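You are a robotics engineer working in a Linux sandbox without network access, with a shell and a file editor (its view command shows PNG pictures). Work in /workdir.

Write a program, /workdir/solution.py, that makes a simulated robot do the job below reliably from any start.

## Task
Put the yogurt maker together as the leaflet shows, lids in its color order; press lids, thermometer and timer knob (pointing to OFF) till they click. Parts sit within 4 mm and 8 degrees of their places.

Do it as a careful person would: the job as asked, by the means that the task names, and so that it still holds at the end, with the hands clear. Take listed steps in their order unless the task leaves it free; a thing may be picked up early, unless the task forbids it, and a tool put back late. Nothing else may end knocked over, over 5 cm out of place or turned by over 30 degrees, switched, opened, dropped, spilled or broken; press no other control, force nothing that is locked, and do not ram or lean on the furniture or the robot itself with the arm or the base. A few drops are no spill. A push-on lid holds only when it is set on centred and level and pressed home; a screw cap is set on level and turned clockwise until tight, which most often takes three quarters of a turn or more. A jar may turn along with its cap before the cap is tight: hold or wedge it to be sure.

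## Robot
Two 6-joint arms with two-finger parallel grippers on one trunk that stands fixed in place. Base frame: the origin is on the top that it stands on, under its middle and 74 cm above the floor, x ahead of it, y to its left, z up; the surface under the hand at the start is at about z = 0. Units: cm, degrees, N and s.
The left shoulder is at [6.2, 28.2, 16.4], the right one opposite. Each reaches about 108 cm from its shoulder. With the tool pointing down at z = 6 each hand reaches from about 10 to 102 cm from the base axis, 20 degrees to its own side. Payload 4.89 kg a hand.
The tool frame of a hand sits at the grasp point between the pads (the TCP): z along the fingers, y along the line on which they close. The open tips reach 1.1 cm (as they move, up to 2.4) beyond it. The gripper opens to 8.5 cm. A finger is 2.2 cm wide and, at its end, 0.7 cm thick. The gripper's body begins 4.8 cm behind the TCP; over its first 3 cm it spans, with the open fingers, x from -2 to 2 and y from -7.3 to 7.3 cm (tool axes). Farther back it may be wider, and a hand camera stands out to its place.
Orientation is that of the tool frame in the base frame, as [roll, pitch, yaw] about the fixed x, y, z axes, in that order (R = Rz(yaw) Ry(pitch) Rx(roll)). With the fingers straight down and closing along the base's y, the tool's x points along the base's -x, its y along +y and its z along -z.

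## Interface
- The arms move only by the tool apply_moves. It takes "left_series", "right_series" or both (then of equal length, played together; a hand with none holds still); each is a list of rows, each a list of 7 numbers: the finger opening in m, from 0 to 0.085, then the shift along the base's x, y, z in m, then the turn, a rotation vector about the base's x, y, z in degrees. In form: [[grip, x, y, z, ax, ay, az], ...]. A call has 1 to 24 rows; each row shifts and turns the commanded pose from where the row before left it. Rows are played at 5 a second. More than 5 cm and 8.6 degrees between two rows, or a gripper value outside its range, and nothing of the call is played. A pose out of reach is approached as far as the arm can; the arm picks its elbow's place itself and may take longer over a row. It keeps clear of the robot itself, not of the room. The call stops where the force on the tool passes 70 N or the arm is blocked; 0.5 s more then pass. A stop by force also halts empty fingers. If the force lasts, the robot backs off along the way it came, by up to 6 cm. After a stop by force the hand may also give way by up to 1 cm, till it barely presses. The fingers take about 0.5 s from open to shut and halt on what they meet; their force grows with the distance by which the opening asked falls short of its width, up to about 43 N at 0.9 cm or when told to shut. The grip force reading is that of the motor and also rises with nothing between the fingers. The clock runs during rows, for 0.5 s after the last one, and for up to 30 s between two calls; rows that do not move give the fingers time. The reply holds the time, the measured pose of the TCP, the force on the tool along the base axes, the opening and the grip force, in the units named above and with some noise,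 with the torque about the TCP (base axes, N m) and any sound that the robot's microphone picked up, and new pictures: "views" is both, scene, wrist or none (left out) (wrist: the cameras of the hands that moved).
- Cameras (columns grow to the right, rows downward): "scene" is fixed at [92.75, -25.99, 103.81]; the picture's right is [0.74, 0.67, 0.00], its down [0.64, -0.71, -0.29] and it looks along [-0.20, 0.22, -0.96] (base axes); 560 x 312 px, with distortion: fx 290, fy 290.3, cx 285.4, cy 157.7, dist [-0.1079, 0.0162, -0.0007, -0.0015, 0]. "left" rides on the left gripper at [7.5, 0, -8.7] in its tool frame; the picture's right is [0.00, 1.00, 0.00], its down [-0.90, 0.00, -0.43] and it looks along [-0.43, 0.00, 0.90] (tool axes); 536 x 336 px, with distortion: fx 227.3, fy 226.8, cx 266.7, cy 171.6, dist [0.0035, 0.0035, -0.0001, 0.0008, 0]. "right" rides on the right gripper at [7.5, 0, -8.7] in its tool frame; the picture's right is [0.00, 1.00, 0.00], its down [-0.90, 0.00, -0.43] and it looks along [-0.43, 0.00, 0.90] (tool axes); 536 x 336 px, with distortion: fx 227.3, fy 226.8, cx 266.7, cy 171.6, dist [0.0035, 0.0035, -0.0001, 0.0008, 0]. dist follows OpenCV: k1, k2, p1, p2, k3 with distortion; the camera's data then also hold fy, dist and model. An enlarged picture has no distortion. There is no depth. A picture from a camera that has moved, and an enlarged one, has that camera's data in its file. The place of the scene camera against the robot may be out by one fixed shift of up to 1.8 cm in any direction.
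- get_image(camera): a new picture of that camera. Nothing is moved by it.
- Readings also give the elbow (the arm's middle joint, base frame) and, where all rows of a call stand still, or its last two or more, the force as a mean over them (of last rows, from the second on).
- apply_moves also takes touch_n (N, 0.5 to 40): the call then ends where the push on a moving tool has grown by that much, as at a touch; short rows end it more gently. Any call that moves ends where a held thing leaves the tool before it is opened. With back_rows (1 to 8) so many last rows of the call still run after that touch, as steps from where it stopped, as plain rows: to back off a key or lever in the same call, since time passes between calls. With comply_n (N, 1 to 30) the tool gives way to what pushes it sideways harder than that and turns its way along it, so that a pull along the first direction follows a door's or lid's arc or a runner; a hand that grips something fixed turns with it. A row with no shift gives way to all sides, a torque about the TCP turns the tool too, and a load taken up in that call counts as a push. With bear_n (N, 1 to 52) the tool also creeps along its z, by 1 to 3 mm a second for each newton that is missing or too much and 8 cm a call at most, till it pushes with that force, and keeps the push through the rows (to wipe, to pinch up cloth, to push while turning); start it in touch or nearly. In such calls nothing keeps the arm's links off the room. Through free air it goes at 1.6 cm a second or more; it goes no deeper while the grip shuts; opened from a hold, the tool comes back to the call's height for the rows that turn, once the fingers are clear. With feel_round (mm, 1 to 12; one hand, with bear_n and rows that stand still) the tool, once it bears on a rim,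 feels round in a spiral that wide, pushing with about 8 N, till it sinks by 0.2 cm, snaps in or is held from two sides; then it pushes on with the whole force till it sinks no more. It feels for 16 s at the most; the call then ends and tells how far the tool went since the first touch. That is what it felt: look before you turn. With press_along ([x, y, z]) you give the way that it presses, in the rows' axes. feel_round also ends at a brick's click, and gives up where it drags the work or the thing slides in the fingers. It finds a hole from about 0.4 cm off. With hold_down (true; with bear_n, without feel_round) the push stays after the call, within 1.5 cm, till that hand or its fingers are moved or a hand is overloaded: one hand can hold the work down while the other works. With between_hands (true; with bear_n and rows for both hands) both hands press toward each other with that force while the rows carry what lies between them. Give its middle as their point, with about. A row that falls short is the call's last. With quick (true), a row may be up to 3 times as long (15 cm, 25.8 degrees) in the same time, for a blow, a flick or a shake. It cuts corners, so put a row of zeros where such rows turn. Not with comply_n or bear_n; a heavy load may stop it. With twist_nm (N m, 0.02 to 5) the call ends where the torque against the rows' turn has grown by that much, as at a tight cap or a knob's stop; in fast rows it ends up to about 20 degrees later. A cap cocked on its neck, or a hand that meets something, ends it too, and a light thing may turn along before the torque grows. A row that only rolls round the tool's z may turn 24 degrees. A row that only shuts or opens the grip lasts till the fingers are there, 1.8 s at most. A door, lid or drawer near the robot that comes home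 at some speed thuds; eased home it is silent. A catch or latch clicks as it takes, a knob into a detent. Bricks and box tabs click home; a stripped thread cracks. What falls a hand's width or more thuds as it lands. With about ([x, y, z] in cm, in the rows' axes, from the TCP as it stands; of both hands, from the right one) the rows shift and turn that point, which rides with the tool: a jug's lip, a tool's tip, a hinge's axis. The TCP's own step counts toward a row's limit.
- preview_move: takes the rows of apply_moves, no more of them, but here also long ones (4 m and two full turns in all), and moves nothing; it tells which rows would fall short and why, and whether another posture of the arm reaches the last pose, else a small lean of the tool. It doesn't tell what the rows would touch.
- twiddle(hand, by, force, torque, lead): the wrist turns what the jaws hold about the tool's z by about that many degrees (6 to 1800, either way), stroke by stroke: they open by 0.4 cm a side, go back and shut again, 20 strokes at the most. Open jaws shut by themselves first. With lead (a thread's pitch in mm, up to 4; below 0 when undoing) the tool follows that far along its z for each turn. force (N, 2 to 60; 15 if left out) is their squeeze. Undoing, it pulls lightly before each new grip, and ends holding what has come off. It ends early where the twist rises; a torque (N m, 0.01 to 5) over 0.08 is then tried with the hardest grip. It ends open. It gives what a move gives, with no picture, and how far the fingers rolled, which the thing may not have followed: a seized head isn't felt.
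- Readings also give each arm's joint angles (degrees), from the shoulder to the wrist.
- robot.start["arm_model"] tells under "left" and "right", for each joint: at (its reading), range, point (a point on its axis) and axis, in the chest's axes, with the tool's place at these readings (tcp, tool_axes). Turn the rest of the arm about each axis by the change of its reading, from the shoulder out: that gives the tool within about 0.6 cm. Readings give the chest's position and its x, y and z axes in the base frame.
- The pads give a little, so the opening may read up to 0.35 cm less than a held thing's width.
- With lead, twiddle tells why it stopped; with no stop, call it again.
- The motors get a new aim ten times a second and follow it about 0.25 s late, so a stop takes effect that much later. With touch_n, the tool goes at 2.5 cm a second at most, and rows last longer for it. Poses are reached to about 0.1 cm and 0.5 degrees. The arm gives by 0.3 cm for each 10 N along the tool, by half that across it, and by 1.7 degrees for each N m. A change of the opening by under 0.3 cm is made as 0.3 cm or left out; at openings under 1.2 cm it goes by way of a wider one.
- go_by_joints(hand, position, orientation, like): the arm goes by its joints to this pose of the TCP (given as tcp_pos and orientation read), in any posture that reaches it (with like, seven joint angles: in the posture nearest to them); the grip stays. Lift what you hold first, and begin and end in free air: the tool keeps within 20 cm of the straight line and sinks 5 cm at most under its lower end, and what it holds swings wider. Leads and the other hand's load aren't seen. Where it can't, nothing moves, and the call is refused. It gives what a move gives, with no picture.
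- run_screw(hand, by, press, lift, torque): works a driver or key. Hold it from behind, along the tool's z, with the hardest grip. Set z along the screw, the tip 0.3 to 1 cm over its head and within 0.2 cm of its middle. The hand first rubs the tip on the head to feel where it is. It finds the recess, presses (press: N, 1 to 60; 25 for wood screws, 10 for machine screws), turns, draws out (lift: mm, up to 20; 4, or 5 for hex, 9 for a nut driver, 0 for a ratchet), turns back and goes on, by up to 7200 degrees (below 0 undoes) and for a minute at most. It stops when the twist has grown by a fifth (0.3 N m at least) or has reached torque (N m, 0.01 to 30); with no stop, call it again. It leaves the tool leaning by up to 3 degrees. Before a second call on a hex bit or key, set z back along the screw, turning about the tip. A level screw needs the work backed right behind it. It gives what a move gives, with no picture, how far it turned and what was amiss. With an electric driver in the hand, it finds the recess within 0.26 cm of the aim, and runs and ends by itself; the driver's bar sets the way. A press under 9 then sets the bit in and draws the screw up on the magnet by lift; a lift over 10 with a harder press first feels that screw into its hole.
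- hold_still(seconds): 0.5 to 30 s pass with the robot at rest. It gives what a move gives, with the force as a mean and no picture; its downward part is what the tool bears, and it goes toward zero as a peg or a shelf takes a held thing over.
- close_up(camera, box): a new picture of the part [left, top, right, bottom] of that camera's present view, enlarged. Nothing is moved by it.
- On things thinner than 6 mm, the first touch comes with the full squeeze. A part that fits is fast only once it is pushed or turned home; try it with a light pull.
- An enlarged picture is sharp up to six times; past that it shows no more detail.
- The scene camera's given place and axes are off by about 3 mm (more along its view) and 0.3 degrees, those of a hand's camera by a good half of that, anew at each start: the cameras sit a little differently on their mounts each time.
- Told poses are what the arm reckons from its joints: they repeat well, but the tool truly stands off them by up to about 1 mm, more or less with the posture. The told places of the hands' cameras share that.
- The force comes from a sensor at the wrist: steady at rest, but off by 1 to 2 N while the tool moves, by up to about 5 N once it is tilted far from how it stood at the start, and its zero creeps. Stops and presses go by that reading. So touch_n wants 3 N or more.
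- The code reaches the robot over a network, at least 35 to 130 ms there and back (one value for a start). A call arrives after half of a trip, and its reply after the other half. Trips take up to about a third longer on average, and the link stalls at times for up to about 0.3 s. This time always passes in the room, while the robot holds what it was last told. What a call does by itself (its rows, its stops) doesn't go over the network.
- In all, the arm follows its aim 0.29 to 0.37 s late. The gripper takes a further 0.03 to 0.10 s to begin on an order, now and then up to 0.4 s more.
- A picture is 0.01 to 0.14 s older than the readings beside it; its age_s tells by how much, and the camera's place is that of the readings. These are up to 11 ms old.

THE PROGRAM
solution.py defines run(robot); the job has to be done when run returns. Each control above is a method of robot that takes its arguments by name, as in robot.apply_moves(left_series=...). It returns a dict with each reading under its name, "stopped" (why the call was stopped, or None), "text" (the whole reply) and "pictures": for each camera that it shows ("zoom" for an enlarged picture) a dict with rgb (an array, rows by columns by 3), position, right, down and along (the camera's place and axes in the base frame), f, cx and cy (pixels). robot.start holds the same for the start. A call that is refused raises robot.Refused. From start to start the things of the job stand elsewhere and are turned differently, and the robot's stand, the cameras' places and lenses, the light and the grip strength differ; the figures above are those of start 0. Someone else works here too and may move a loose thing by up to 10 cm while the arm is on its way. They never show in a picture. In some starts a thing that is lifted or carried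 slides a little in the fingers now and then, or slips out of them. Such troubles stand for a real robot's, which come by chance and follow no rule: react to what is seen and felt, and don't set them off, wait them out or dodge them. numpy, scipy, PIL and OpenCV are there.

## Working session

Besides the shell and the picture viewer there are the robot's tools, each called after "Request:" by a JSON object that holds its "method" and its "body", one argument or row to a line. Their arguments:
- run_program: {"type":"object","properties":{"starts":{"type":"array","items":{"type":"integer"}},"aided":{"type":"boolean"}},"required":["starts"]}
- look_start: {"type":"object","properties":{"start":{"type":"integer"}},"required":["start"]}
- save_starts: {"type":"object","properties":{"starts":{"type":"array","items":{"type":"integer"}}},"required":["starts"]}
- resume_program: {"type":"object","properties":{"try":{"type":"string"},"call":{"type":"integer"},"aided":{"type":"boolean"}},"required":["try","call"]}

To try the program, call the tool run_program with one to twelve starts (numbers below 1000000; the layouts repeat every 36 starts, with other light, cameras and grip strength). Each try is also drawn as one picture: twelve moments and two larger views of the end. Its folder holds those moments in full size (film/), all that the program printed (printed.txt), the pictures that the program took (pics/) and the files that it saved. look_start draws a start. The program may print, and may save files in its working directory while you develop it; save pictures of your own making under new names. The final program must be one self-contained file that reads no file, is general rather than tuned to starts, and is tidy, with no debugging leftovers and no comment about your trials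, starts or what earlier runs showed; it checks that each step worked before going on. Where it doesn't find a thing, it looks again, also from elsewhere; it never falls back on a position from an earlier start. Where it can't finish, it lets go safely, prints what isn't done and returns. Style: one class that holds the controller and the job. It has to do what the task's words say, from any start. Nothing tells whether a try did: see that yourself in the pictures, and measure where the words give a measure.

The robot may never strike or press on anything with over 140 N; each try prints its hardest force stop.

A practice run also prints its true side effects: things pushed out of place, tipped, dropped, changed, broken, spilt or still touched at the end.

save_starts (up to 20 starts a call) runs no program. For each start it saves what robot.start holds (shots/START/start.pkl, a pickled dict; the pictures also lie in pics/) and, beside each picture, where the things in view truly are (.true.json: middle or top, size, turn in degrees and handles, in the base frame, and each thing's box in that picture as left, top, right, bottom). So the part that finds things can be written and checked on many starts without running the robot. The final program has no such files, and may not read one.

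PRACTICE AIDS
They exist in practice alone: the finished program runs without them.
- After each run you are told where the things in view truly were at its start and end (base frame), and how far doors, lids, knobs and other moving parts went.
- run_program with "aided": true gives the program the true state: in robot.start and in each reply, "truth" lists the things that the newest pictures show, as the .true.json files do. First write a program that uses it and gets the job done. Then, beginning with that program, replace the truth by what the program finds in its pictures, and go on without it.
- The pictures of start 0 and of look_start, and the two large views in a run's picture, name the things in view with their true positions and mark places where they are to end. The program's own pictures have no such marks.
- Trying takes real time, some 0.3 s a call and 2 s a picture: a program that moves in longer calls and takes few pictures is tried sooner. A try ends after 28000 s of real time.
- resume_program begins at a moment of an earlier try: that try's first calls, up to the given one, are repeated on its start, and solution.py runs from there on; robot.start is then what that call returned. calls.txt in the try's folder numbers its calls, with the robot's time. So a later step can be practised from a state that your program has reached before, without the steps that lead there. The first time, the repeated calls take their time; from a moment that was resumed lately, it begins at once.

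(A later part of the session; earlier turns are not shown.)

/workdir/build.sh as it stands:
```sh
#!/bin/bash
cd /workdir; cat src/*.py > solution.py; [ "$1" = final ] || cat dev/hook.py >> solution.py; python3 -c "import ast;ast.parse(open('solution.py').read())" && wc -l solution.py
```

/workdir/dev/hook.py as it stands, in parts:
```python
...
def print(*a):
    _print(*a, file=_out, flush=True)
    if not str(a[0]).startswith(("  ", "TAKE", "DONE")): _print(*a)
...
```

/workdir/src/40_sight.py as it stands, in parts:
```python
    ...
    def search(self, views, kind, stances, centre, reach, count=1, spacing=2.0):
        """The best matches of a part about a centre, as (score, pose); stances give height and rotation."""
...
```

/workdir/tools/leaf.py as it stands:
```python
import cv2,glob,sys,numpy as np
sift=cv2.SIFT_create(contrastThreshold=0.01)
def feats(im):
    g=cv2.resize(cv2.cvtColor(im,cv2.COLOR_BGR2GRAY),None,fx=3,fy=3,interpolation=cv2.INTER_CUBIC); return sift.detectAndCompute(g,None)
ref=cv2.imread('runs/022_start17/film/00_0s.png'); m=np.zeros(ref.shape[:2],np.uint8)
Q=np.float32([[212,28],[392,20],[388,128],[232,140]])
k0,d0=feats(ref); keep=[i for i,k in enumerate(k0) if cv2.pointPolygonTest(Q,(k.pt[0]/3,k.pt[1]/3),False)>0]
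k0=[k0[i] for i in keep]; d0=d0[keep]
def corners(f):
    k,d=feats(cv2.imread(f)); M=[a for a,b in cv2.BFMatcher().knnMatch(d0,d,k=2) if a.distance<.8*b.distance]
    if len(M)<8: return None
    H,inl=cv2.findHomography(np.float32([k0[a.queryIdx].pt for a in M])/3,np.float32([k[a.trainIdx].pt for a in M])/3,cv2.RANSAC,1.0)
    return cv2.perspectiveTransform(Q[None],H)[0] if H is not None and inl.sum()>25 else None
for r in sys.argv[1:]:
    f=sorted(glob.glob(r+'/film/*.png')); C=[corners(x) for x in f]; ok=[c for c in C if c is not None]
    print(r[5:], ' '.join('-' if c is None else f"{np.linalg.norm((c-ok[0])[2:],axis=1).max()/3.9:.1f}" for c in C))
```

```bash
cd /workdir && grep -v "search-\|survey" runs/033_start24/log.txt | cut -c1-150 | sed -n 5,60p
```

```text
  #11 c30 sight knob at [ 57.2  -43.11   0.5 ] yaw -19.3 tilt 0.0 m0.97 s1.00 
TAKE knob c30 t=71.0 yaw 26 lean 0 room 0.60
  #12 c33 take knob at [ 57.19 -43.13   0.5 ] yaw -20.3 tilt 0.0 m0.92 s1.00 
  #13 c37 take knob at [ 57.21 -43.23   0.5 ] yaw -19.2 tilt 0.0 m0.88 s0.75 
  gap 2.72 held [ 0.05 -0.07  2.9 ]
  c41 sink left 0.00 F [0.8, -0.3, 1.3] T [0.06, 0.08, 0.01]
  #14 c45 sight knob at [48.75 -4.51  2.2 ] yaw -19.1 tilt 0.0 m0.93 s1.00 
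TAKE knob c45 t=102.6 yaw 56 lean 0 room 3.53
  #15 c48 take knob at [48.77 -4.55  2.2 ] yaw -18.7 tilt 0.0 m0.79 s1.00 
  #16 c52 take knob at [48.79 -4.54  2.2 ] yaw -18.1 tilt 0.0 m0.74 s0.71 
  gap 2.72 held [-0.04 -0.02  2.96]
  #17 c55 check_load knob at [41.91  9.46  9.37] yaw -0.3 tilt 0.2 m0.92 s0.71 
  load [-0.01  0.01  0.  ] [0.   0.   1.63] gap 2.72
  #18 c56 find_seat base at [48.79 -4.55  0.  ] yaw -178.7 tilt 0.0 m0.99 s0.58 err [-0.06 -0.1  -0.05] yaw 0.3 truetilt 0
  #19 c57 find_seat shaft at [41.13  6.07  4.  ] yaw 1.3 tilt 0.0 m0.92 s1.00 
  #20 c60 check_load knob at [41.15  6.08  5.56] yaw 1.3 tilt 0.4 m0.96 s0.71 
  load [ 0.   -0.01  0.  ] [-0.   -0.    0.07] gap 2.72
  c66 sink left 0.17 F [0.0, -0.8, 1.2] T [0.0, -0.01, 0.01]
  #21 c69 put knob at [41.13  6.06  4.17] yaw 2.1 tilt 0.0 m0.91 s1.00 
  c72 feel in press left 0.58 F [0.3, 0.3, 0.9]
  HEARD 149.7 ['heard: snap']
  c80 press peak 31.8 dz -0.34 snapped True
DONE knob c80 t=152.2 in base [  7.41 -10.77   3.83]
Not finished: practice ends here. Not fitted: rack, jar, jar, jar, jar, jar, jar, cover, red lid, red lid, yellow lid, yellow lid, blue lid, blue lid,
```

```bash
cd /workdir && ./build.sh
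```

```text
1296 solution.py
```

Request:
{"method": "run_program", "body": {
  "starts": [88,90,91,92,93,94,95,97,98,99]
}}

```text
start 88: the program ran to its end; ended at 870 s after 548 calls; force stops 0; side effects: none; picture: runs/034_start88/film.png
truly, at the start (base frame, cm): yogurt maker base middle [48.6, -0.1, 2.9], turned 93.0 degrees; jar rack middle [39.7, -29.8, 2.8], turned 92.0 degrees; yogurt jar middle [60.3, -37.0, 3.9], turned 92.0 degrees; yogurt jar middle [52.4, -37.2, 3.9], turned 92.0 degrees; yogurt jar middle [60.1, -29.1, 3.9], turned 92.0 degrees; yogurt jar middle [52.2, -29.3, 3.9], turned 92.0 degrees; yogurt jar middle [59.9, -21.2, 3.9], turned 92.0 degrees; yogurt jar middle [52.0, -21.4, 3.9], turned 92.0 degrees; clear cover middle [39.3, 27.0, 4.4], turned 90.0 degrees; red jar lid middle [52.2, 26.0, 1.1], turned 90.0 degrees; red jar lid middle [60.0, 34.0, 1.1], turned 90.0 degrees; yellow jar lid middle [60.0, 18.0, 1.1], turned 90.0 degrees; yellow jar lid middle [52.2, 34.0, 1.1], turned 90.0 degrees; blue jar lid middle [60.0, 26.0, 1.1], turned 90.0 degrees; blue jar lid middle [52.2, 18.0, 1.1], turned 90.0 degrees; dial thermometer middle [57.3, 40.8, 3.4], turned 90.0 degrees
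truly, at the end (base frame, cm): yogurt maker base middle [48.6, -0.1, 2.9], turned 93.0 degrees; jar rack middle [46.5, -0.3, 4.5], turned 93.0 degrees; yogurt jar middle [42.4, 6.7, 5.6], turned 51.0 degrees; yogurt jar middle [50.2, 7.1, 5.6], turned 132.0 degrees; yogurt jar middle [50.5, -0.1, 5.6], turned 37.0 degrees; yogurt jar middle [42.7, -0.4, 5.6], turned 132.0 degrees; yogurt jar middle [50.7, -7.4, 5.6], turned 95.0 degrees; yogurt jar middle [43.1, -7.6, 5.6], turned 178.0 degrees; clear cover middle [46.5, -0.2, 8.9], turned 92.0 degrees; red jar lid middle [50.7, -7.4, 8.7], turned 115.0 degrees; red jar lid middle [43.1, -7.6, 8.7], turned 128.0 degrees; yellow jar lid middle [42.7, -0.4, 8.7], turned 55.0 degrees; yellow jar lid middle [50.5, -0.1, 8.7], turned 99.0 degrees; blue jar lid middle [42.4, 6.7, 8.7], turned 145.0 degrees; blue jar lid middle [50.2, 7.1, 8.7], turned 135.0 degrees; dial thermometer middle [46.2, 7.0, 9.7], turned 92.0 degrees
SLID knob c38 [-0.16 -0.15  0.22] [ 0.   -0.    0.93] gap 2.69
SLID jar c99 [0.11 0.11 0.  ] [ 0. -0. -0.] gap 4.67
STOP c127 214.0 stopped in row 6 (right hand): the held thing left the tool; the commanded pose is now the measured one
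Trying again: the jar slipped out of the fingers
SLID jar c203 [-0.01 -0.16  0.  ] [0. 0. 0.] gap 4.76
SLID yellow lid c385 [ 0.05  0.01 -0.19] [0. 0. 0.] gap 5.24
SLID yellow lid c389 [-0.04 -0.01  0.15] [ 0. -0. -0.] gap 5.24

start 90: the simulator could not run this start; take another

start 91: the program ran to its end; ended at 928 s after 545 calls; force stops 0; side effects: none; picture: runs/034_start91/film.png
truly, at the start (base frame, cm): yogurt maker base middle [54.0, 4.0, 2.9], turned 90.0 degrees; jar rack middle [43.7, -23.9, 2.8], turned 91.0 degrees; yogurt jar middle [64.2, -31.5, 3.9], turned 91.0 degrees; yogurt jar middle [56.3, -31.6, 3.9], turned 91.0 degrees; yogurt jar middle [64.1, -23.6, 3.9], turned 91.0 degrees; yogurt jar middle [56.2, -23.7, 3.9], turned 91.0 degrees; yogurt jar middle [64.0, -15.7, 3.9], turned 91.0 degrees; yogurt jar middle [56.1, -15.8, 3.9], turned 91.0 degrees; clear cover middle [44.3, 32.0, 4.4], turned 90.0 degrees; red jar lid middle [57.2, 31.0, 1.1], turned 90.0 degrees; red jar lid middle [65.0, 39.0, 1.1], turned 90.0 degrees; yellow jar lid middle [65.0, 23.0, 1.1], turned 90.0 degrees; yellow jar lid middle [57.2, 39.0, 1.1], turned 90.0 degrees; blue jar lid middle [65.0, 31.0, 1.1], turned 90.0 degrees; blue jar lid middle [57.2, 23.0, 1.1], turned 90.0 degrees; dial thermometer middle [67.9, 45.0, 2.2], turned -74.0 degrees
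truly, at the end (base frame, cm): yogurt maker base middle [54.0, 4.0, 2.9], turned 90.0 degrees; jar rack middle [51.9, 4.1, 4.5], turned -90.0 degrees; yogurt jar middle [55.9, 11.2, 5.6], turned 131.0 degrees; yogurt jar middle [47.9, 11.2, 5.6], turned 46.0 degrees; yogurt jar middle [55.7, 3.9, 5.6], turned 133.0 degrees; yogurt jar middle [48.2, 4.0, 5.6], turned 131.0 degrees; yogurt jar middle [55.8, -3.2, 5.6], turned 92.0 degrees; yogurt jar middle [48.1, -3.0, 5.6], turned 172.0 degrees; clear cover middle [51.8, 4.0, 8.9], turned 90.0 degrees; red jar lid middle [55.8, -3.2, 8.7], turned 115.0 degrees; red jar lid middle [48.1, -3.0, 8.7], turned 35.0 degrees; yellow jar lid middle [55.7, 3.9, 8.7], turned 125.0 degrees; yellow jar lid middle [48.2, 4.0, 8.7], turned 90.0 degrees; blue jar lid middle [47.9, 11.2, 8.7], turned 90.0 degrees; blue jar lid middle [55.9, 11.2, 8.7], turned 130.0 degrees; dial thermometer middle [51.9, 11.2, 9.7], turned 89.0 degrees
SLID knob c40 [-0.1   0.04  0.28] [-0.    0.    1.24] gap 2.68
SLID rack c76 [-0.18 -0.05  0.08] [0.   0.   0.02] gap 2.68
SLID jar c103 [-0.18 -0.07  0.  ] [ 0. -0.  0.] gap 4.72

start 92: the program ran to its end; ended at 789 s after 543 calls; force stops 0; side effects: none; picture: runs/034_start92/film.png
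truly, at the start (base frame, cm): yogurt maker base middle [66.2, -1.9, 2.9], turned 88.0 degrees; jar rack middle [54.6, -29.1, 2.8], turned 89.0 degrees; yogurt jar middle [75.0, -37.1, 3.9], turned 89.0 degrees; yogurt jar middle [67.1, -37.1, 3.9], turned 89.0 degrees; yogurt jar middle [75.0, -29.2, 3.9], turned 89.0 degrees; yogurt jar middle [67.1, -29.2, 3.9], turned 89.0 degrees; yogurt jar middle [75.1, -21.3, 3.9], turned 89.0 degrees; yogurt jar middle [67.6, -20.2, 3.9], turned 8.0 degrees; clear cover middle [54.3, 27.0, 4.4], turned 90.0 degrees; red jar lid middle [67.2, 26.0, 1.1], turned 90.0 degrees; red jar lid middle [75.0, 34.0, 1.1], turned 90.0 degrees; yellow jar lid middle [75.0, 18.0, 1.1], turned 90.0 degrees; yellow jar lid middle [67.2, 34.0, 1.1], turned 90.0 degrees; blue jar lid middle [75.0, 26.0, 1.1], turned 90.0 degrees; blue jar lid middle [67.2, 18.0, 1.1], turned 90.0 degrees; dial thermometer middle [72.3, 40.8, 3.4], turned 90.0 degrees
truly, at the end (base frame, cm): yogurt maker base middle [66.2, -1.9, 2.9], turned 88.0 degrees; jar rack middle [64.0, -1.9, 4.5], turned 87.0 degrees; yogurt jar middle [68.3, 5.2, 5.6], turned 125.0 degrees; yogurt jar middle [60.6, 5.6, 5.6], turned 50.0 degrees; yogurt jar middle [68.0, -2.1, 5.6], turned 49.0 degrees; yogurt jar middle [60.3, -1.8, 5.6], turned 100.0 degrees; yogurt jar middle [67.6, -9.3, 5.6], turned 86.0 degrees; yogurt jar middle [59.9, -8.9, 5.6], turned 18.0 degrees; clear cover middle [64.0, -1.9, 8.9], turned 87.0 degrees; red jar lid middle [67.6, -9.3, 8.7], turned 90.0 degrees; red jar lid middle [59.9, -8.9, 8.7], turned 125.0 degrees; yellow jar lid middle [60.3, -1.8, 8.7], turned 40.0 degrees; yellow jar lid middle [68.0, -2.1, 8.7], turned 90.0 degrees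; blue jar lid middle [60.6, 5.6, 8.7], turned 114.0 degrees; blue jar lid middle [68.3, 5.2, 8.7], turned 90.0 degrees; dial thermometer middle [64.4, 5.3, 9.7], turned 86.0 degrees
Trying again: the jar is not where it was

start 93: the program ran to its end; ended at 954 s after 610 calls; force stops 0; side effects: none; picture: runs/034_start93/film.png
truly, at the start (base frame, cm): yogurt maker base middle [56.0, -6.6, 2.9], turned 89.0 degrees; jar rack middle [43.9, -32.8, 2.8], turned 90.0 degrees; yogurt jar middle [64.4, -40.5, 3.9], turned 90.0 degrees; yogurt jar middle [56.5, -40.6, 3.9], turned 90.0 degrees; yogurt jar middle [62.5, -31.3, 3.9], turned -178.0 degrees; yogurt jar middle [56.4, -32.7, 3.9], turned 90.0 degrees; yogurt jar middle [64.3, -24.7, 3.9], turned 90.0 degrees; yogurt jar middle [56.4, -24.8, 3.9], turned 90.0 degrees; clear cover middle [44.6, 22.2, 4.4], turned 93.0 degrees; red jar lid middle [57.5, 21.9, 1.1], turned 93.0 degrees; red jar lid middle [66.0, 29.7, 1.1], turned 168.0 degrees; yellow jar lid middle [65.7, 14.3, 1.1], turned 93.0 degrees; yellow jar lid middle [57.1, 29.9, 1.1], turned 93.0 degrees; blue jar lid middle [65.3, 22.3, 1.1], turned 93.0 degrees; blue jar lid middle [58.0, 13.9, 1.1], turned 93.0 degrees; dial thermometer middle [55.9, 36.6, 2.2], turned 161.0 degrees
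truly, at the end (base frame, cm): yogurt maker base middle [56.0, -6.6, 2.9], turned 89.0 degrees; jar rack middle [53.9, -6.5, 4.5], turned -91.0 degrees; yogurt jar middle [58.0, 0.6, 5.6], turned 131.0 degrees; yogurt jar middle [50.2, 0.7, 5.6], turned 45.0 degrees; yogurt jar middle [50.0, -6.5, 5.6], turned 177.0 degrees; yogurt jar middle [57.9, -6.6, 5.6], turned 130.0 degrees; yogurt jar middle [57.7, -13.8, 5.6], turned 15.0 degrees; yogurt jar middle [49.9, -13.6, 5.6], turned 171.0 degrees; clear cover middle [53.9, -6.4, 8.9], turned 89.0 degrees; red jar lid middle [57.7, -13.8, 8.7], turned 113.0 degrees; red jar lid middle [49.9, -13.6, 8.7], turned -150.0 degrees; yellow jar lid middle [50.0, -6.5, 8.7], turned 123.0 degrees; yellow jar lid middle [57.9, -6.6, 8.7], turned 118.0 degrees; blue jar lid middle [58.0, 0.6, 8.7], turned 91.0 degrees; blue jar lid middle [50.2, 0.7, 8.7], turned 98.0 degrees; dial thermometer middle [54.0, 0.8, 9.7], turned 88.0 degrees
SLID rack c89 [0.05 0.21 0.02] [-0.    0.    0.05] gap 2.69
Trying again: the blue lid is not where it was

start 94: the program ran to its end; ended at 882 s after 579 calls; force stops 0; side effects: none; picture: runs/034_start94/film.png
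truly, at the start (base frame, cm): yogurt maker base middle [52.5, -11.7, 2.9], turned 89.0 degrees; jar rack middle [38.3, -39.5, 2.8], turned 91.0 degrees; yogurt jar middle [58.8, -47.0, 3.9], turned 91.0 degrees; yogurt jar middle [50.9, -47.2, 3.9], turned 91.0 degrees; yogurt jar middle [58.7, -39.1, 3.9], turned 91.0 degrees; yogurt jar middle [50.8, -39.3, 3.9], turned 91.0 degrees; yogurt jar middle [58.6, -31.2, 3.9], turned 91.0 degrees; yogurt jar middle [50.7, -31.4, 3.9], turned 91.0 degrees; clear cover middle [39.3, 17.0, 4.4], turned 90.0 degrees; red jar lid middle [52.2, 16.0, 1.1], turned 90.0 degrees; red jar lid middle [60.0, 24.0, 1.1], turned 90.0 degrees; yellow jar lid middle [60.0, 8.0, 1.1], turned 90.0 degrees; yellow jar lid middle [52.2, 24.0, 1.1], turned 90.0 degrees; blue jar lid middle [60.0, 16.0, 1.1], turned 90.0 degrees; blue jar lid middle [52.2, 8.0, 1.1], turned 90.0 degrees; dial thermometer middle [57.3, 30.8, 3.4], turned 90.0 degrees
truly, at the end (base frame, cm): yogurt maker base middle [52.5, -11.7, 2.9], turned 89.0 degrees; jar rack middle [50.5, -11.7, 4.5], turned -92.0 degrees; yogurt jar middle [54.7, -4.7, 5.6], turned 125.0 degrees; yogurt jar middle [47.0, -4.6, 5.6], turned 45.0 degrees; yogurt jar middle [54.5, -11.9, 5.6], turned 92.0 degrees; yogurt jar middle [46.6, -11.7, 5.6], turned 132.0 degrees; yogurt jar middle [54.2, -18.9, 5.6], turned 91.0 degrees; yogurt jar middle [46.4, -18.8, 5.6], turned 171.0 degrees; clear cover middle [50.5, -11.7, 8.9], turned 89.0 degrees; red jar lid middle [54.2, -18.9, 8.7], turned 115.0 degrees; red jar lid middle [46.4, -18.8, 8.7], turned 120.0 degrees; yellow jar lid middle [46.6, -11.7, 8.7], turned 50.0 degrees; yellow jar lid middle [54.5, -11.9, 8.7], turned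 90.0 degrees; blue jar lid middle [47.0, -4.6, 8.7], turned 145.0 degrees; blue jar lid middle [54.7, -4.7, 8.7], turned 90.0 degrees; dial thermometer middle [50.7, -4.5, 9.7], turned 88.0 degrees
SLID knob c39 [-0.16  0.11  0.29] [-0.    0.    1.47] gap 2.67
SLID rack c81 [-0.07 -0.14  0.03] [ 0.    0.   -0.19] gap 2.67
Trying again: the jar is not between the pads

start 95: the program ran to its end; ended at 783 s after 519 calls; force stops 0; side effects: none; picture: runs/034_start95/film.png
truly, at the start (base frame, cm): yogurt maker base middle [60.9, -0.5, 2.9], turned 89.0 degrees; jar rack middle [49.3, -28.9, 2.8], turned 86.0 degrees; yogurt jar middle [69.1, -38.0, 3.9], turned 86.0 degrees; yogurt jar middle [61.2, -37.5, 3.9], turned 86.0 degrees; yogurt jar middle [69.6, -30.1, 3.9], turned 86.0 degrees; yogurt jar middle [61.7, -29.6, 3.9], turned 86.0 degrees; yogurt jar middle [70.1, -22.2, 3.9], turned 86.0 degrees; yogurt jar middle [62.2, -21.7, 3.9], turned 86.0 degrees; clear cover middle [49.3, 27.0, 4.4], turned 90.0 degrees; red jar lid middle [62.2, 26.0, 1.1], turned 90.0 degrees; red jar lid middle [70.0, 34.0, 1.1], turned 90.0 degrees; yellow jar lid middle [70.0, 18.0, 1.1], turned 90.0 degrees; yellow jar lid middle [62.2, 34.0, 1.1], turned 90.0 degrees; blue jar lid middle [70.0, 26.0, 1.1], turned 90.0 degrees; blue jar lid middle [62.2, 18.0, 1.1], turned 90.0 degrees; dial thermometer middle [67.3, 40.8, 3.4], turned 90.0 degrees
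truly, at the end (base frame, cm): yogurt maker base middle [60.9, -0.5, 2.9], turned 89.0 degrees; jar rack middle [58.8, -0.3, 4.5], turned 89.0 degrees; yogurt jar middle [62.8, 6.7, 5.6], turned 126.0 degrees; yogurt jar middle [55.1, 6.8, 5.6], turned 41.0 degrees; yogurt jar middle [62.7, -0.4, 5.6], turned 45.0 degrees; yogurt jar middle [55.0, -0.2, 5.6], turned 46.0 degrees; yogurt jar middle [62.7, -7.7, 5.6], turned 6.0 degrees; yogurt jar middle [54.9, -7.5, 5.6], turned 86.0 degrees; clear cover middle [58.9, -0.3, 8.9], turned 89.0 degrees; red jar lid middle [62.7, -7.7, 8.7], turned 115.0 degrees; red jar lid middle [54.9, -7.5, 8.7], turned 125.0 degrees; yellow jar lid middle [62.7, -0.4, 8.7], turned 60.0 degrees; yellow jar lid middle [55.0, -0.2, 8.7], turned 90.0 degrees; blue jar lid middle [55.1, 6.8, 8.7], turned 45.0 degrees; blue jar lid middle [62.8, 6.7, 8.7], turned 135.0 degrees; dial thermometer middle [59.0, 6.9, 9.8], turned 89.0 degrees
SLID cover c455 [-0.05 -0.01  0.59] [0.   0.   0.77] gap 3.0

start 97: the program ran to its end; ended at 841 s after 525 calls; force stops 0; side effects: none; picture: runs/034_start97/film.png
truly, at the start (base frame, cm): yogurt maker base middle [53.5, 3.6, 2.9], turned 88.0 degrees; jar rack middle [43.8, -28.5, 2.8], turned 86.0 degrees; yogurt jar middle [64.7, -31.3, 3.9], turned 90.0 degrees; yogurt jar middle [56.8, -31.3, 3.9], turned 90.0 degrees; yogurt jar middle [64.7, -23.4, 3.9], turned 90.0 degrees; yogurt jar middle [56.8, -23.4, 3.9], turned 90.0 degrees; yogurt jar middle [64.7, -15.5, 3.9], turned 90.0 degrees; yogurt jar middle [56.8, -15.5, 3.9], turned 90.0 degrees; clear cover middle [44.3, 32.0, 4.4], turned 90.0 degrees; red jar lid middle [57.2, 31.0, 1.1], turned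 90.0 degrees; red jar lid middle [65.0, 39.0, 1.1], turned 90.0 degrees; yellow jar lid middle [65.0, 23.0, 1.1], turned 90.0 degrees; yellow jar lid middle [57.2, 39.0, 1.1], turned 90.0 degrees; blue jar lid middle [65.0, 31.0, 1.1], turned 90.0 degrees; blue jar lid middle [57.6, 22.2, 1.1], turned -24.0 degrees; dial thermometer middle [62.3, 45.8, 3.4], turned 90.0 degrees
truly, at the end (base frame, cm): yogurt maker base middle [53.5, 3.6, 2.9], turned 88.0 degrees; jar rack middle [51.4, 3.7, 4.5], turned 87.0 degrees; yogurt jar middle [55.6, 10.7, 5.6], turned 130.0 degrees; yogurt jar middle [47.9, 11.0, 5.6], turned 45.0 degrees; yogurt jar middle [55.3, 3.5, 5.6], turned 135.0 degrees; yogurt jar middle [47.6, 3.9, 5.6], turned 49.0 degrees; yogurt jar middle [55.0, -3.8, 5.6], turned 90.0 degrees; yogurt jar middle [47.2, -3.3, 5.6], turned 129.0 degrees; clear cover middle [51.4, 3.7, 8.9], turned 87.0 degrees; red jar lid middle [55.0, -3.8, 8.7], turned 90.0 degrees; red jar lid middle [47.2, -3.3, 8.7], turned 125.0 degrees; yellow jar lid middle [55.3, 3.5, 8.7], turned 57.0 degrees; yellow jar lid middle [47.6, 3.9, 8.7], turned 80.0 degrees; blue jar lid middle [55.6, 10.7, 8.7], turned 90.0 degrees; blue jar lid middle [47.9, 11.0, 8.7], turned 21.0 degrees; dial thermometer middle [51.7, 10.9, 9.8], turned 87.0 degrees
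Trying again: the jar is not where it was
SLID yellow lid c344 [-0.05 -0.04 -0.36] [-0. -0. -0.] gap 5.28
SLID yellow lid c348 [-0.07 -0.    0.15] [0. 0. 0.] gap 5.28

start 98: the program ran to its end; ended at 876 s after 560 calls; force stops 0; side effects: none; picture: runs/034_start98/film.png
truly, at the start (base frame, cm): yogurt maker base middle [55.3, -5.3, 2.9], turned 93.0 degrees; jar rack middle [43.2, -35.5, 2.8], turned 91.0 degrees; yogurt jar middle [63.8, -42.9, 3.9], turned 91.0 degrees; yogurt jar middle [55.9, -43.0, 3.9], turned 91.0 degrees; yogurt jar middle [65.1, -35.8, 3.9], turned 110.0 degrees; yogurt jar middle [55.7, -35.1, 3.9], turned 91.0 degrees; yogurt jar middle [63.4, -27.1, 3.9], turned 91.0 degrees; yogurt jar middle [55.5, -27.2, 3.9], turned 91.0 degrees; clear cover middle [44.3, 22.0, 4.4], turned 90.0 degrees; red jar lid middle [57.2, 21.0, 1.1], turned 90.0 degrees; red jar lid middle [65.0, 29.0, 1.1], turned 90.0 degrees; yellow jar lid middle [65.0, 13.0, 1.1], turned 90.0 degrees; yellow jar lid middle [57.2, 29.0, 1.1], turned 90.0 degrees; blue jar lid middle [65.0, 21.0, 1.1], turned 90.0 degrees; blue jar lid middle [57.2, 13.0, 1.1], turned 90.0 degrees; dial thermometer middle [68.1, 34.5, 2.2], turned -90.0 degrees
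truly, at the end (base frame, cm): yogurt maker base middle [55.3, -5.3, 2.9], turned 93.0 degrees; jar rack middle [53.2, -5.4, 4.5], turned 93.0 degrees; yogurt jar middle [56.9, 2.0, 5.6], turned 137.0 degrees; yogurt jar middle [49.2, 1.5, 5.6], turned 52.0 degrees; yogurt jar middle [57.3, -5.2, 5.6], turned 75.0 degrees; yogurt jar middle [49.4, -5.6, 5.6], turned 132.0 degrees; yogurt jar middle [57.6, -12.3, 5.6], turned 81.0 degrees; yogurt jar middle [49.7, -12.8, 5.6], turned 179.0 degrees; clear cover middle [53.2, -5.4, 8.9], turned 93.0 degrees; red jar lid middle [49.7, -12.8, 8.7], turned 90.0 degrees; red jar lid middle [57.6, -12.3, 8.7], turned 35.0 degrees; yellow jar lid middle [49.4, -5.6, 8.7], turned -145.0 degrees; yellow jar lid middle [57.3, -5.2, 8.7], turned 90.0 degrees; blue jar lid middle [56.9, 2.0, 8.7], turned 90.0 degrees; blue jar lid middle [49.2, 1.5, 8.7], turned 135.0 degrees; dial thermometer middle [52.9, 1.8, 9.7], turned 92.0 degrees

start 99: the program ran to its end; ended at 987 s after 582 calls; force stops 0; side effects: none; picture: runs/034_start99/film.png
truly, at the start (base frame, cm): yogurt maker base middle [65.3, -1.6, 2.9], turned 87.0 degrees; jar rack middle [53.7, -31.0, 2.8], turned 91.0 degrees; yogurt jar middle [74.2, -38.5, 3.9], turned 91.0 degrees; yogurt jar middle [66.3, -38.6, 3.9], turned 91.0 degrees; yogurt jar middle [74.1, -30.6, 3.9], turned 91.0 degrees; yogurt jar middle [66.2, -30.7, 3.9], turned 91.0 degrees; yogurt jar middle [74.0, -22.7, 3.9], turned 91.0 degrees; yogurt jar middle [66.1, -22.8, 3.9], turned 91.0 degrees; clear cover middle [54.3, 27.0, 4.4], turned 90.0 degrees; red jar lid middle [67.2, 26.0, 1.1], turned 90.0 degrees; red jar lid middle [75.0, 34.0, 1.1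], turned 90.0 degrees; yellow jar lid middle [75.0, 18.0, 1.1], turned 90.0 degrees; yellow jar lid middle [67.2, 34.0, 1.1], turned 90.0 degrees; blue jar lid middle [75.0, 26.0, 1.1], turned 90.0 degrees; blue jar lid middle [67.2, 18.0, 1.1], turned 90.0 degrees; dial thermometer middle [72.3, 40.8, 3.4], turned 90.0 degrees
truly, at the end (base frame, cm): yogurt maker base middle [65.3, -1.6, 2.9], turned 87.0 degrees; jar rack middle [63.2, -1.5, 4.5], turned -93.0 degrees; yogurt jar middle [67.6, 5.5, 5.6], turned 131.0 degrees; yogurt jar middle [59.8, 5.9, 5.6], turned 46.0 degrees; yogurt jar middle [67.2, -1.7, 5.6], turned 133.0 degrees; yogurt jar middle [59.4, -1.2, 5.6], turned 132.0 degrees; yogurt jar middle [66.8, -8.9, 5.6], turned 92.0 degrees; yogurt jar middle [59.1, -8.5, 5.6], turned 171.0 degrees; clear cover middle [63.3, -1.4, 8.9], turned 87.0 degrees; red jar lid middle [59.1, -8.5, 8.7], turned 115.0 degrees; red jar lid middle [66.8, -8.9, 8.7], turned 125.0 degrees; yellow jar lid middle [67.2, -1.7, 8.7], turned 135.0 degrees; yellow jar lid middle [59.4, -1.2, 8.7], turned 90.0 degrees; blue jar lid middle [59.8, 5.9, 8.7], turned 90.0 degrees; blue jar lid middle [67.6, 5.5, 8.7], turned 95.0 degrees; dial thermometer middle [63.7, 5.8, 9.8], turned 86.0 degrees
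SLID knob c45 [0.02 0.19 0.  ] [-0.    0.    0.91] gap 2.68
SLID rack c85 [-0.22 -0.12  0.01] [ 0.   -0.   -0.07] gap 2.68
SLID jar c106 [-0.14 -0.1   0.  ] [0. 0. 0.] gap 4.68
NOT SIGHTED yellow lid c357
Trying again: the yellow lid is not where it was
NOT SIGHTED thermometer c506
Trying again: the thermometer is not where it was
NOT SIGHTED thermometer c523
```

```bash
cd /workdir; python3 tools/leaf.py runs/034_start{88,91,92,93,94,95,97,98,99}; cat > tools/sum.py <<'E'
import sys,re,pickle,numpy as np
for r in sys.argv[1:]:
    L=open(r+'/log.txt').read().split('\n')
    snaps=sum('snap' in l and 'HEARD' in l for l in L); peaks=[float(re.search(r'peak ([\d.]+)',l).group(1)) for l in L if 'press peak' in l]
    kb=[l for l in L if l.startswith('DONE knob')][0].split('in base')[1]
    ky=float(re.search(r'yaw (\S+)',[l for l in L if ' put knob ' in l][-1]).group(1)); by=float(re.search(r'yaw (\S+)',[l for l in L if 'find_seat base' in l][0]).group(1))
    print(r[5:],'snaps',snaps,'presses',len(peaks),'max',max(peaks),'knob',kb,'turn',round((ky-by)%360-180,1),'spirals',sum(l.startswith('SPIRAL') for l in L),'done',sum(l.startswith('DONE') for l in L))
E
python3 tools/sum.py runs/034_start{88,91,92,93,94,95,97,98,99}
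```

```text
034_start88 0.0 - 3.4 3.5 3.5 3.5 3.4 - 3.4 3.5 3.5 3.4
034_start91 0.0 0.2 0.1 0.3 0.3 0.2 0.1 0.2 - 0.8 1.0 0.9
034_start92 0.0 0.4 0.2 0.2 0.3 0.3 0.3 0.2 0.4 0.5 0.3 0.2
034_start93 0.0 0.4 0.1 0.2 0.4 0.3 0.3 0.2 0.1 0.2 0.2 0.1
034_start94 0.0 1.8 2.0 1.7 1.9 1.9 2.0 1.7 2.1 1.9 1.9 1.9
034_start95 0.0 - 0.2 0.2 0.4 0.4 0.2 0.1 0.4 0.4 0.5 0.1
034_start97 0.0 - 0.1 0.2 0.1 0.1 - - 0.1 - - 0.0
034_start98 0.0 - 0.9 2.0 1.5 1.0 1.1 1.2 1.1 1.1 1.1 1.1
034_start99 0.0 0.1 0.1 - - 0.5 0.4 0.6 0.1 0.0 0.1 0.1
034_start88 snaps 8 presses 8 max 28.7 knob  [  7.41 -10.77   3.95] turn -0.7 spirals 0 done 16
034_start91 snaps 8 presses 8 max 24.6 knob  [  7.45 -10.82   3.89] turn -0.3 spirals 0 done 16
034_start92 snaps 8 presses 8 max 29.0 knob  [  7.45 -10.74   3.8 ] turn 0.6 spirals 0 done 16
034_start93 snaps 8 presses 8 max 26.0 knob  [  7.47 -10.83   3.87] turn -0.1 spirals 0 done 16
034_start94 snaps 8 presses 8 max 28.5 knob  [  7.41 -10.78   3.8 ] turn 0.2 spirals 0 done 16
034_start95 snaps 8 presses 8 max 24.4 knob  [  7.44 -10.8    3.86] turn -0.1 spirals 0 done 16
034_start97 snaps 8 presses 8 max 32.5 knob  [  7.45 -10.8    3.86] turn -0.3 spirals 0 done 16
034_start98 snaps 8 presses 8 max 23.9 knob  [  7.45 -10.77   3.83] turn -0.1 spirals 0 done 16
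034_start99 snaps 8 presses 8 max 24.5 knob  [  7.4  -10.77   3.87] turn 0.3 spirals 0 done 16
```

```bash
cd /workdir && grep -n -B14 -A12 "NOT SIGHTED yellow" runs/034_start99/log.txt | cut -c1-140 | grep -v "search-survey" | head -40; echo; grep -B8 -A3 "not between" runs/034_start94/log.txt | cut -c1-140
```

```text
261-  c333 sink left 0.12 F [0.6, 0.1, 0.3] T [-0.02, 0.05, 0.01]
262-  #97 c336 put yellow lid at [67.18 -1.68  8.24] yaw 87.7 tilt 0.0 m0.99 s1.00 
263-  c342 feel in press left 0.71 F [-0.1, 0.1, 0.7]
264-  HEARD 573.4 ['heard: snap']
265-  c348 press peak 16.2 dz -0.25 snapped True
266-DONE yellow lid c348 t=575.8 in base [-0.1  -3.97  7.99]
267-  #98 c350 search-sight yellow lid at [78.53 14.48  0.5 ] yaw 0.0 tilt 0.0 m-0.11 s0.00 
268-  #98 c350 sight yellow lid at [78.45 14.36  0.5 ] yaw 0.0 tilt 0.0 m0.00 s1.00 
269-  #101 c357 search-sight yellow lid at [79.16 11.98  0.5 ] yaw 0.0 tilt 0.0 m0.26 s0.00 
270-  #101 c357 search-sight yellow lid at [80.03 12.48  0.5 ] yaw 0.0 tilt 0.0 m0.23 s0.00 
271-  #101 c357 search-sight yellow lid at [78.03 11.98  0.5 ] yaw 0.0 tilt 0.0 m0.20 s0.00 
272-  #101 c357 search-sight yellow lid at [80.03 13.61  0.5 ] yaw 0.0 tilt 0.0 m0.18 s0.00 
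273-  #101 c357 search-sight yellow lid at [79.16 13.11  0.5 ] yaw 0.0 tilt 0.0 m0.13 s0.00 
274-  #101 c357 search-sight yellow lid at [78.16 12.98  0.5 ] yaw 0.0 tilt 0.0 m0.11 s0.00 
275:NOT SIGHTED yellow lid c357
276-Trying again: the yellow lid is not where it was

  load [-0.06  0.02  0.  ] [ 0. -0. -0.] gap 4.69
  c161 sink left 0.03 F [0.5, 0.0, 1.0] T [-0.01, 0.02, 0.0]
  #46 c164 put jar at [ 46.74 -11.63   2.18] yaw 88.6 tilt 0.0 m0.79 s1.00 
DONE jar c164 t=257.4 in base [-0.04  3.79  2.18]
  #47 c166 search-sight jar at [ 59.02 -39.2    0.5 ] yaw 0.0 tilt 0.0 m0.98 s0.00 
  #47 c166 sight jar at [ 58.99 -39.22   0.5 ] yaw 0.0 tilt 0.0 m0.78 s1.00 
TAKE jar c166 t=260.8 yaw -40 lean 0 room 1.23
  #48 c169 take jar at [ 58.93 -39.23   0.5 ] yaw 0.0 tilt 0.0 m0.87 s1.00 
Trying again: the jar is not between the pads
  #50 c185 search-survey jar at [ 59.03 -47.06   0.5 ] yaw 0.0 tilt 0.0 m0.84 s0.00 
  #50 c185 search-survey jar at [ 51.15 -47.19   0.5 ] yaw 0.0 tilt 0.0 m0.83 s0.00 
  #50 c185 search-survey jar at [ 53.28 -36.44   0.5 ] yaw 0.0 tilt 0.0 m0.80 s0.00 
```

```bash
cd /workdir && awk '/DONE cover/{f=1} f' runs/034_start99/log.txt | cut -c1-125 | head -90; grep "thermometer\|holder" runs/034_start99/log.txt | head -30 | cut -c1-125
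```

```text
DONE cover c500 t=821.2 in base [0.04 0.05 4.98]
  #137 c506 search-sight thermometer at [74.01  5.27  5.96] yaw 0.0 tilt 0.0 m0.78 s0.00 
  #137 c506 search-sight thermometer at [75.01  5.4   5.96] yaw 0.0 tilt 0.0 m0.63 s0.00 
  #137 c506 search-sight thermometer at [74.51  4.4   5.96] yaw 0.0 tilt 0.0 m0.60 s0.00 
  #137 c506 search-sight thermometer at [74.76  6.52  2.2 ] yaw 112.5 tilt 90.0 m0.60 s0.00 
  #137 c506 search-sight thermometer at [74.76  8.77  2.55] yaw 105.0 tilt 68.0 m0.60 s0.00 
  #137 c506 search-sight thermometer at [76.01  5.15  2.2 ] yaw 7.5 tilt 90.0 m0.58 s0.00 
  #137 c506 sight thermometer at [73.76  5.61  5.96] yaw 0.0 tilt 0.0 m0.53 s1.00 
  #137 c506 sight dial at [74.14  5.39  5.96] yaw 109.8 tilt 0.0 m0.27 s1.00 
  #137 c506 sight dial at [73.94  5.4   5.96] yaw 93.5 tilt 0.0 m0.27 s1.00 
  #137 c506 sight thermometer at [73.72  5.39  5.48] yaw 93.5 tilt 0.0 m0.51 s1.00 
  #137 c506 sight dial at [74.23  5.37  5.5 ] yaw 119.4 tilt 0.0 m0.26 s1.00 
  #137 c506 sight dial at [74.27  5.47  5.73] yaw 76.3 tilt 0.0 m0.32 s1.00 
  #137 c506 sight thermometer at [74.6   4.98  5.96] yaw 0.0 tilt 0.0 m0.44 s1.00 
  #137 c506 sight dial at [74.55  5.02  5.96] yaw -54.6 tilt 0.0 m0.23 s1.00 
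  #137 c506 sight dial at [74.2   5.26  5.96] yaw -50.2 tilt 0.0 m0.29 s1.00 
  #137 c506 sight thermometer at [73.74  5.38  5.42] yaw -50.2 tilt 0.0 m0.55 s1.00 
  #137 c506 sight dial at [74.26  5.47  5.72] yaw -171.1 tilt 0.0 m0.32 s1.00 
  #137 c506 sight dial at [74.27  5.46  5.73] yaw 76.5 tilt 0.0 m0.30 s1.00 
  #137 c506 sight thermometer at [74.22  4.61  5.96] yaw 0.0 tilt 0.0 m0.42 s1.00 
  #137 c506 sight dial at [74.24  4.93  5.96] yaw -120.8 tilt 0.0 m0.21 s1.00 
  #137 c506 sight dial at [74.2   5.28  5.96] yaw -118.1 tilt 0.0 m0.28 s1.00 
  #137 c506 sight thermometer at [73.82  5.57  5.66] yaw -118.1 tilt 0.0 m0.52 s1.00 
  #137 c506 sight dial at [74.14  5.35  5.72] yaw 127.8 tilt 0.0 m0.30 s1.00 
  #137 c506 sight dial at [74.3   5.45  5.74] yaw 96.4 tilt 0.0 m0.27 s1.00 
  #137 c506 sight thermometer at [74.52  6.42  2.2 ] yaw 116.0 tilt 90.0 m0.33 s1.00 
  #137 c506 sight thermometer at [74.74  6.43  2.45] yaw -65.1 tilt 95.4 m0.32 s1.00 
NOT SIGHTED thermometer c506
Trying again: the thermometer is not where it was
  #139 c516 search-survey holder at [77.16 17.03  0.5 ] yaw 0.0 tilt 0.0 m0.38 s0.00 
  #142 c523 search-sight thermometer at [74.01  5.27  5.96] yaw 0.0 tilt 0.0 m0.79 s0.00 
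  #142 c523 search-sight thermometer at [74.51  4.4   5.96] yaw 0.0 tilt 0.0 m0.62 s0.00 
  #142 c523 search-sight thermometer at [75.01  5.4   5.96] yaw 0.0 tilt 0.0 m0.62 s0.00 
  #142 c523 search-sight thermometer at [74.64  7.9   5.96] yaw 0.0 tilt 0.0 m0.61 s0.00 
  #142 c523 search-sight thermometer at [74.76  6.52  2.2 ] yaw 112.5 tilt 90.0 m0.60 s0.00 
  #142 c523 search-sight thermometer at [76.01  5.02  2.2 ] yaw 7.5 tilt 90.0 m0.59 s0.00 
  #142 c523 sight thermometer at [73.82  5.02  5.96] yaw 0.0 tilt 0.0 m0.51 s1.00 
  #142 c523 sight dial at [74.27  5.39  5.96] yaw -120.4 tilt 0.0 m0.28 s1.00 
  #142 c523 sight dial at [73.95  5.33  5.96] yaw 72.0 tilt 0.0 m0.26 s1.00 
  #142 c523 sight thermometer at [73.91  5.51  5.78] yaw 72.0 tilt 0.0 m0.52 s1.00 
  #142 c523 sight dial at [74.27  5.45  5.75] yaw -170.3 tilt 0.0 m0.31 s1.00 
  #142 c523 sight dial at [74.28  5.45  5.76] yaw 54.5 tilt 0.0 m0.30 s1.00 
  #142 c523 sight thermometer at [74.28  4.8   5.96] yaw 0.0 tilt 0.0 m0.40 s1.00 
  #142 c523 sight dial at [74.24  5.34  5.96] yaw -97.6 tilt 0.0 m0.27 s1.00 
  #142 c523 sight dial at [74.16  5.43  5.96] yaw 85.1 tilt 0.0 m0.26 s1.00 
  #142 c523 sight thermometer at [73.77  5.34  5.78] yaw 85.1 tilt 0.0 m0.46 s1.00 
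  #142 c523 sight dial at [72.74  5.65  5.73] yaw 115.6 tilt 0.0 m0.23 s1.00 
  #142 c523 sight dial at [71.74  5.21  5.39] yaw -147.6 tilt 0.0 m0.22 s1.00 
  #142 c523 sight thermometer at [74.53  5.02  5.96] yaw 0.0 tilt 0.0 m0.39 s1.00 
  #142 c523 sight dial at [74.28  5.2   5.96] yaw -1.3 tilt 0.0 m0.27 s1.00 
  #142 c523 sight dial at [73.97  5.34  5.96] yaw 71.8 tilt 0.0 m0.25 s1.00 
  #142 c523 sight thermometer at [73.76  5.25  5.34] yaw 71.8 tilt 0.0 m0.47 s1.00 
  #142 c523 sight dial at [73.9   5.08  5.65] yaw 120.0 tilt 0.0 m0.27 s1.00 
  #142 c523 sight dial at [73.15  6.11  5.66] yaw 98.0 tilt 0.0 m0.26 s1.00 
  #142 c523 sight thermometer at [74.41  8.25  5.96] yaw 0.0 tilt 0.0 m0.33 s1.00 
  #142 c523 sight dial at [73.85  7.94  5.96] yaw -82.4 tilt 0.0 m0.13 s1.00 
  #142 c523 sight dial at [73.55  8.48  5.96] yaw -177.0 tilt 0.0 m0.17 s1.00 
  #142 c523 sight thermometer at [73.66  8.97  6.4 ] yaw -177.0 tilt 0.0 m0.40 s1.00 
  #142 c523 sight dial at [72.99 10.23  7.22] yaw 16.7 tilt 0.0 m0.17 s1.00 
  #142 c523 sight dial at [72.16  8.82  6.87] yaw -78.5 tilt 0.0 m0.23 s1.00 
NOT SIGHTED thermometer c523
  #139 c523 search-survey thermometer at [72.41 42.03  2.2 ] yaw -15.0 tilt 90.0 m0.47 s0.00 
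  #139 c523 search-survey thermometer at [77.91 43.4   2.2 ] yaw 97.5 tilt 90.0 m0.44 s0.00 
  #139 c523 search-survey thermometer at [45.91 42.9   2.2 ] yaw 172.5 tilt 90.0 m0.42 s0.00 
  #139 c523 search-survey thermometer at [75.03  6.78  2.55] yaw -22.5 tilt 68.0 m0.42 s0.00 
  #139 c523 search-survey thermometer at [46.78 14.4   2.2 ] yaw -82.5 tilt 90.0 m0.38 s0.00 
  #139 c523 search-survey thermometer at [81.66  8.65  2.2 ] yaw 180.0 tilt 90.0 m0.38 s0.00 
  #139 c523 search-survey thermometer at [81.66 19.4   2.2 ] yaw -172.5 tilt 90.0 m0.33 s0.00 
  #139 c523 search-survey thermometer at [87.53 17.03  2.55] yaw 7.5 tilt 68.0 m0.26 s0.00 
  #145 c530 search-sight thermometer at [72.28 40.76  5.96] yaw 0.0 tilt 0.0 m0.84 s0.00 
  #145 c530 search-sight thermometer at [71.41 40.14  1.  ] yaw 60.0 tilt 145.0 m0.58 s0.00 
  #145 c530 search-sight thermometer at [71.78 41.89  2.2 ] yaw 105.0 tilt 90.0 m0.57 s0.00 
  #145 c530 search-sight thermometer at [71.03 41.14  1.  ] yaw -60.0 tilt 145.0 m0.54 s0.00 
  #145 c530 search-sight thermometer at [73.03 41.64  2.55] yaw -7.5 tilt 68.0 m0.52 s0.00 
  #145 c530 search-sight thermometer at [71.78 39.14  2.2 ] yaw -97.5 tilt 90.0 m0.51 s0.00 
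  #145 c530 sight thermometer at [72.3  40.75  5.96] yaw 0.0 tilt 0.0 m0.59 s1.00 
  #145 c530 sight dial at [72.28 40.79  5.96] yaw 89.8 tilt 0.0 m0.92 s1.00 
  #145 c530 sight dial at [72.28 40.79  5.96] yaw 89.8 tilt 0.0 m0.92 s1.00 
  #145 c530 sight thermometer at [72.33 40.79  5.81] yaw 89.8 tilt 0.0 m0.59 s1.00 
  #145 c530 sight dial at [72.27 40.8   6.02] yaw 89.9 tilt 0.0 m0.94 s1.00 
  #145 c530 sight dial at [72.27 40.8   6.02] yaw 89.9 tilt 0.0 m0.94 s1.00 
  #145 c530 sight thermometer at [71.54 40.2   1.  ] yaw 66.8 tilt 145.0 m0.24 s1.00 
  #145 c530 sight thermometer at [71.74 41.68  0.58] yaw 69.6 tilt 157.4 m0.23 s1.00 
  #145 c530 sight thermometer at [71.75 42.17  2.2 ] yaw 101.7 tilt 90.0 m0.25 s1.00 
  #145 c530 sight thermometer at [72.88 43.69  1.67] yaw 102.1 tilt 87.0 m0.28 s1.00 
  #145 c530 sight thermometer at [71.28 41.23  1.  ] yaw -64.6 tilt 145.0 m0.24 s1.00 
  #145 c530 sight thermometer at [72.   42.37  1.08] yaw -58.4 tilt 145.7 m0.26 s1.00 
  #148 c537 search-sight thermometer at [72.28 40.79  5.96] yaw 89.8 tilt 0.0 m0.72 s0.00 
  #148 c537 search-sight thermometer at [71.03 41.54  2.2 ] yaw 112.5 tilt 90.0 m0.55 s0.00 
  #148 c537 search-sight thermometer at [71.4  40.04  1.  ] yaw 75.0 tilt 145.0 m0.55 s0.00 
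  #72 c235 search-survey holder at [76.97 21.61  0.5 ] yaw 0.0 tilt 0.0 m0.54 s0.00 
  #72 c237 search-survey thermometer at [71.47 39.86  1.  ] yaw 90.0 tilt 145.0 m0.61 s0.00 
  #72 c237 search-survey thermometer at [45.72 42.11  2.2 ] yaw -165.0 tilt 90.0 m0.42 s0.00 
  #72 c237 search-survey thermometer at [77.72 15.36  2.55] yaw 15.0 tilt 68.0 m0.42 s0.00 
  #72 c237 search-survey thermometer at [77.85 43.48  2.2 ] yaw 97.5 tilt 90.0 m0.40 s0.00 
  #72 c237 search-survey thermometer at [82.35 18.86  2.55] yaw -90.0 tilt 68.0 m0.36 s0.00 
  #72 c237 search-survey thermometer at [65.85 32.73  2.2 ] yaw 45.0 tilt 90.0 m0.34 s0.00 
  #72 c237 search-survey thermometer at [73.97  6.73  5.96] yaw 0.0 tilt 0.0 m0.33 s0.00 
  #72 c237 search-survey thermometer at [61.97 15.23  2.2 ] yaw -112.5 tilt 90.0 m0.31 s0.00 
  #76 c243 search-sight thermometer at [72.35 40.75  5.96] yaw 0.0 tilt 0.0 m0.74 s0.00 
  #76 c243 search-sight thermometer at [71.97 39.75  1.  ] yaw 90.0 tilt 145.0 m0.58 s0.00 
  #76 c243 search-sight thermometer at [71.22 40.63  1.  ] yaw -15.0 tilt 145.0 m0.57 s0.00 
  #76 c243 search-sight thermometer at [71.85 41.63  1.  ] yaw -90.0 tilt 145.0 m0.54 s0.00 
  #76 c243 search-sight thermometer at [73.1  40.    2.55] yaw 7.5 tilt 68.0 m0.52 s0.00 
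  #76 c243 search-sight thermometer at [70.97 39.63  2.2 ] yaw -127.5 tilt 90.0 m0.51 s0.00 
  #76 c243 sight thermometer at [72.3  40.76  5.96] yaw 0.0 tilt 0.0 m0.58 s1.00 
  #76 c243 sight thermometer at [72.35 40.79  5.84] yaw 89.9 tilt 0.0 m0.59 s1.00 
  #76 c243 sight thermometer at [71.93 39.4   1.  ] yaw 92.6 tilt 145.0 m0.26 s1.00 
  #76 c243 sight thermometer at [71.99 39.44  1.44] yaw 88.2 tilt 135.3 m0.28 s1.00 
  #76 c243 sight thermometer at [71.64 40.74  1.  ] yaw -4.5 tilt 145.0 m0.23 s1.00 
  #76 c243 sight thermometer at [72.58 40.8   0.54] yaw -1.8 tilt 157.8 m0.28 s1.00 
  #76 c243 sight thermometer at [71.97 41.28  1.  ] yaw -88.8 tilt 145.0 m0.27 s1.00 
  #76 c243 sight thermometer at [71.69 42.82  1.51] yaw -88.0 tilt 134.1 m0.30 s1.00 
  #103 c367 search-survey holder at [77.47 40.61  0.5 ] yaw 0.0 tilt 0.0 m0.52 s0.00 
  #103 c367 search-survey thermometer at [74.22  8.11  5.96] yaw 0.0 tilt 0.0 m0.60 s0.00 
  #103 c367 search-survey thermometer at [72.22 40.73  5.96] yaw 0.0 tilt 0.0 m0.51 s0.00 
  #103 c367 search-survey thermometer at [81.85 11.11  2.2 ] yaw 180.0 tilt 90.0 m0.42 s0.00 
  #103 c367 search-survey thermometer at [46.72 42.86  2.55] yaw 135.0 tilt 68.0 m0.40 s0.00 
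  #103 c367 search-survey thermometer at [82.35 16.23  2.2 ] yaw 180.0 tilt 90.0 m0.39 s0.00 
  #103 c367 search-survey thermometer at [81.97 37.48  2.2 ] yaw 180.0 tilt 90.0 m0.30 s0.00 
```

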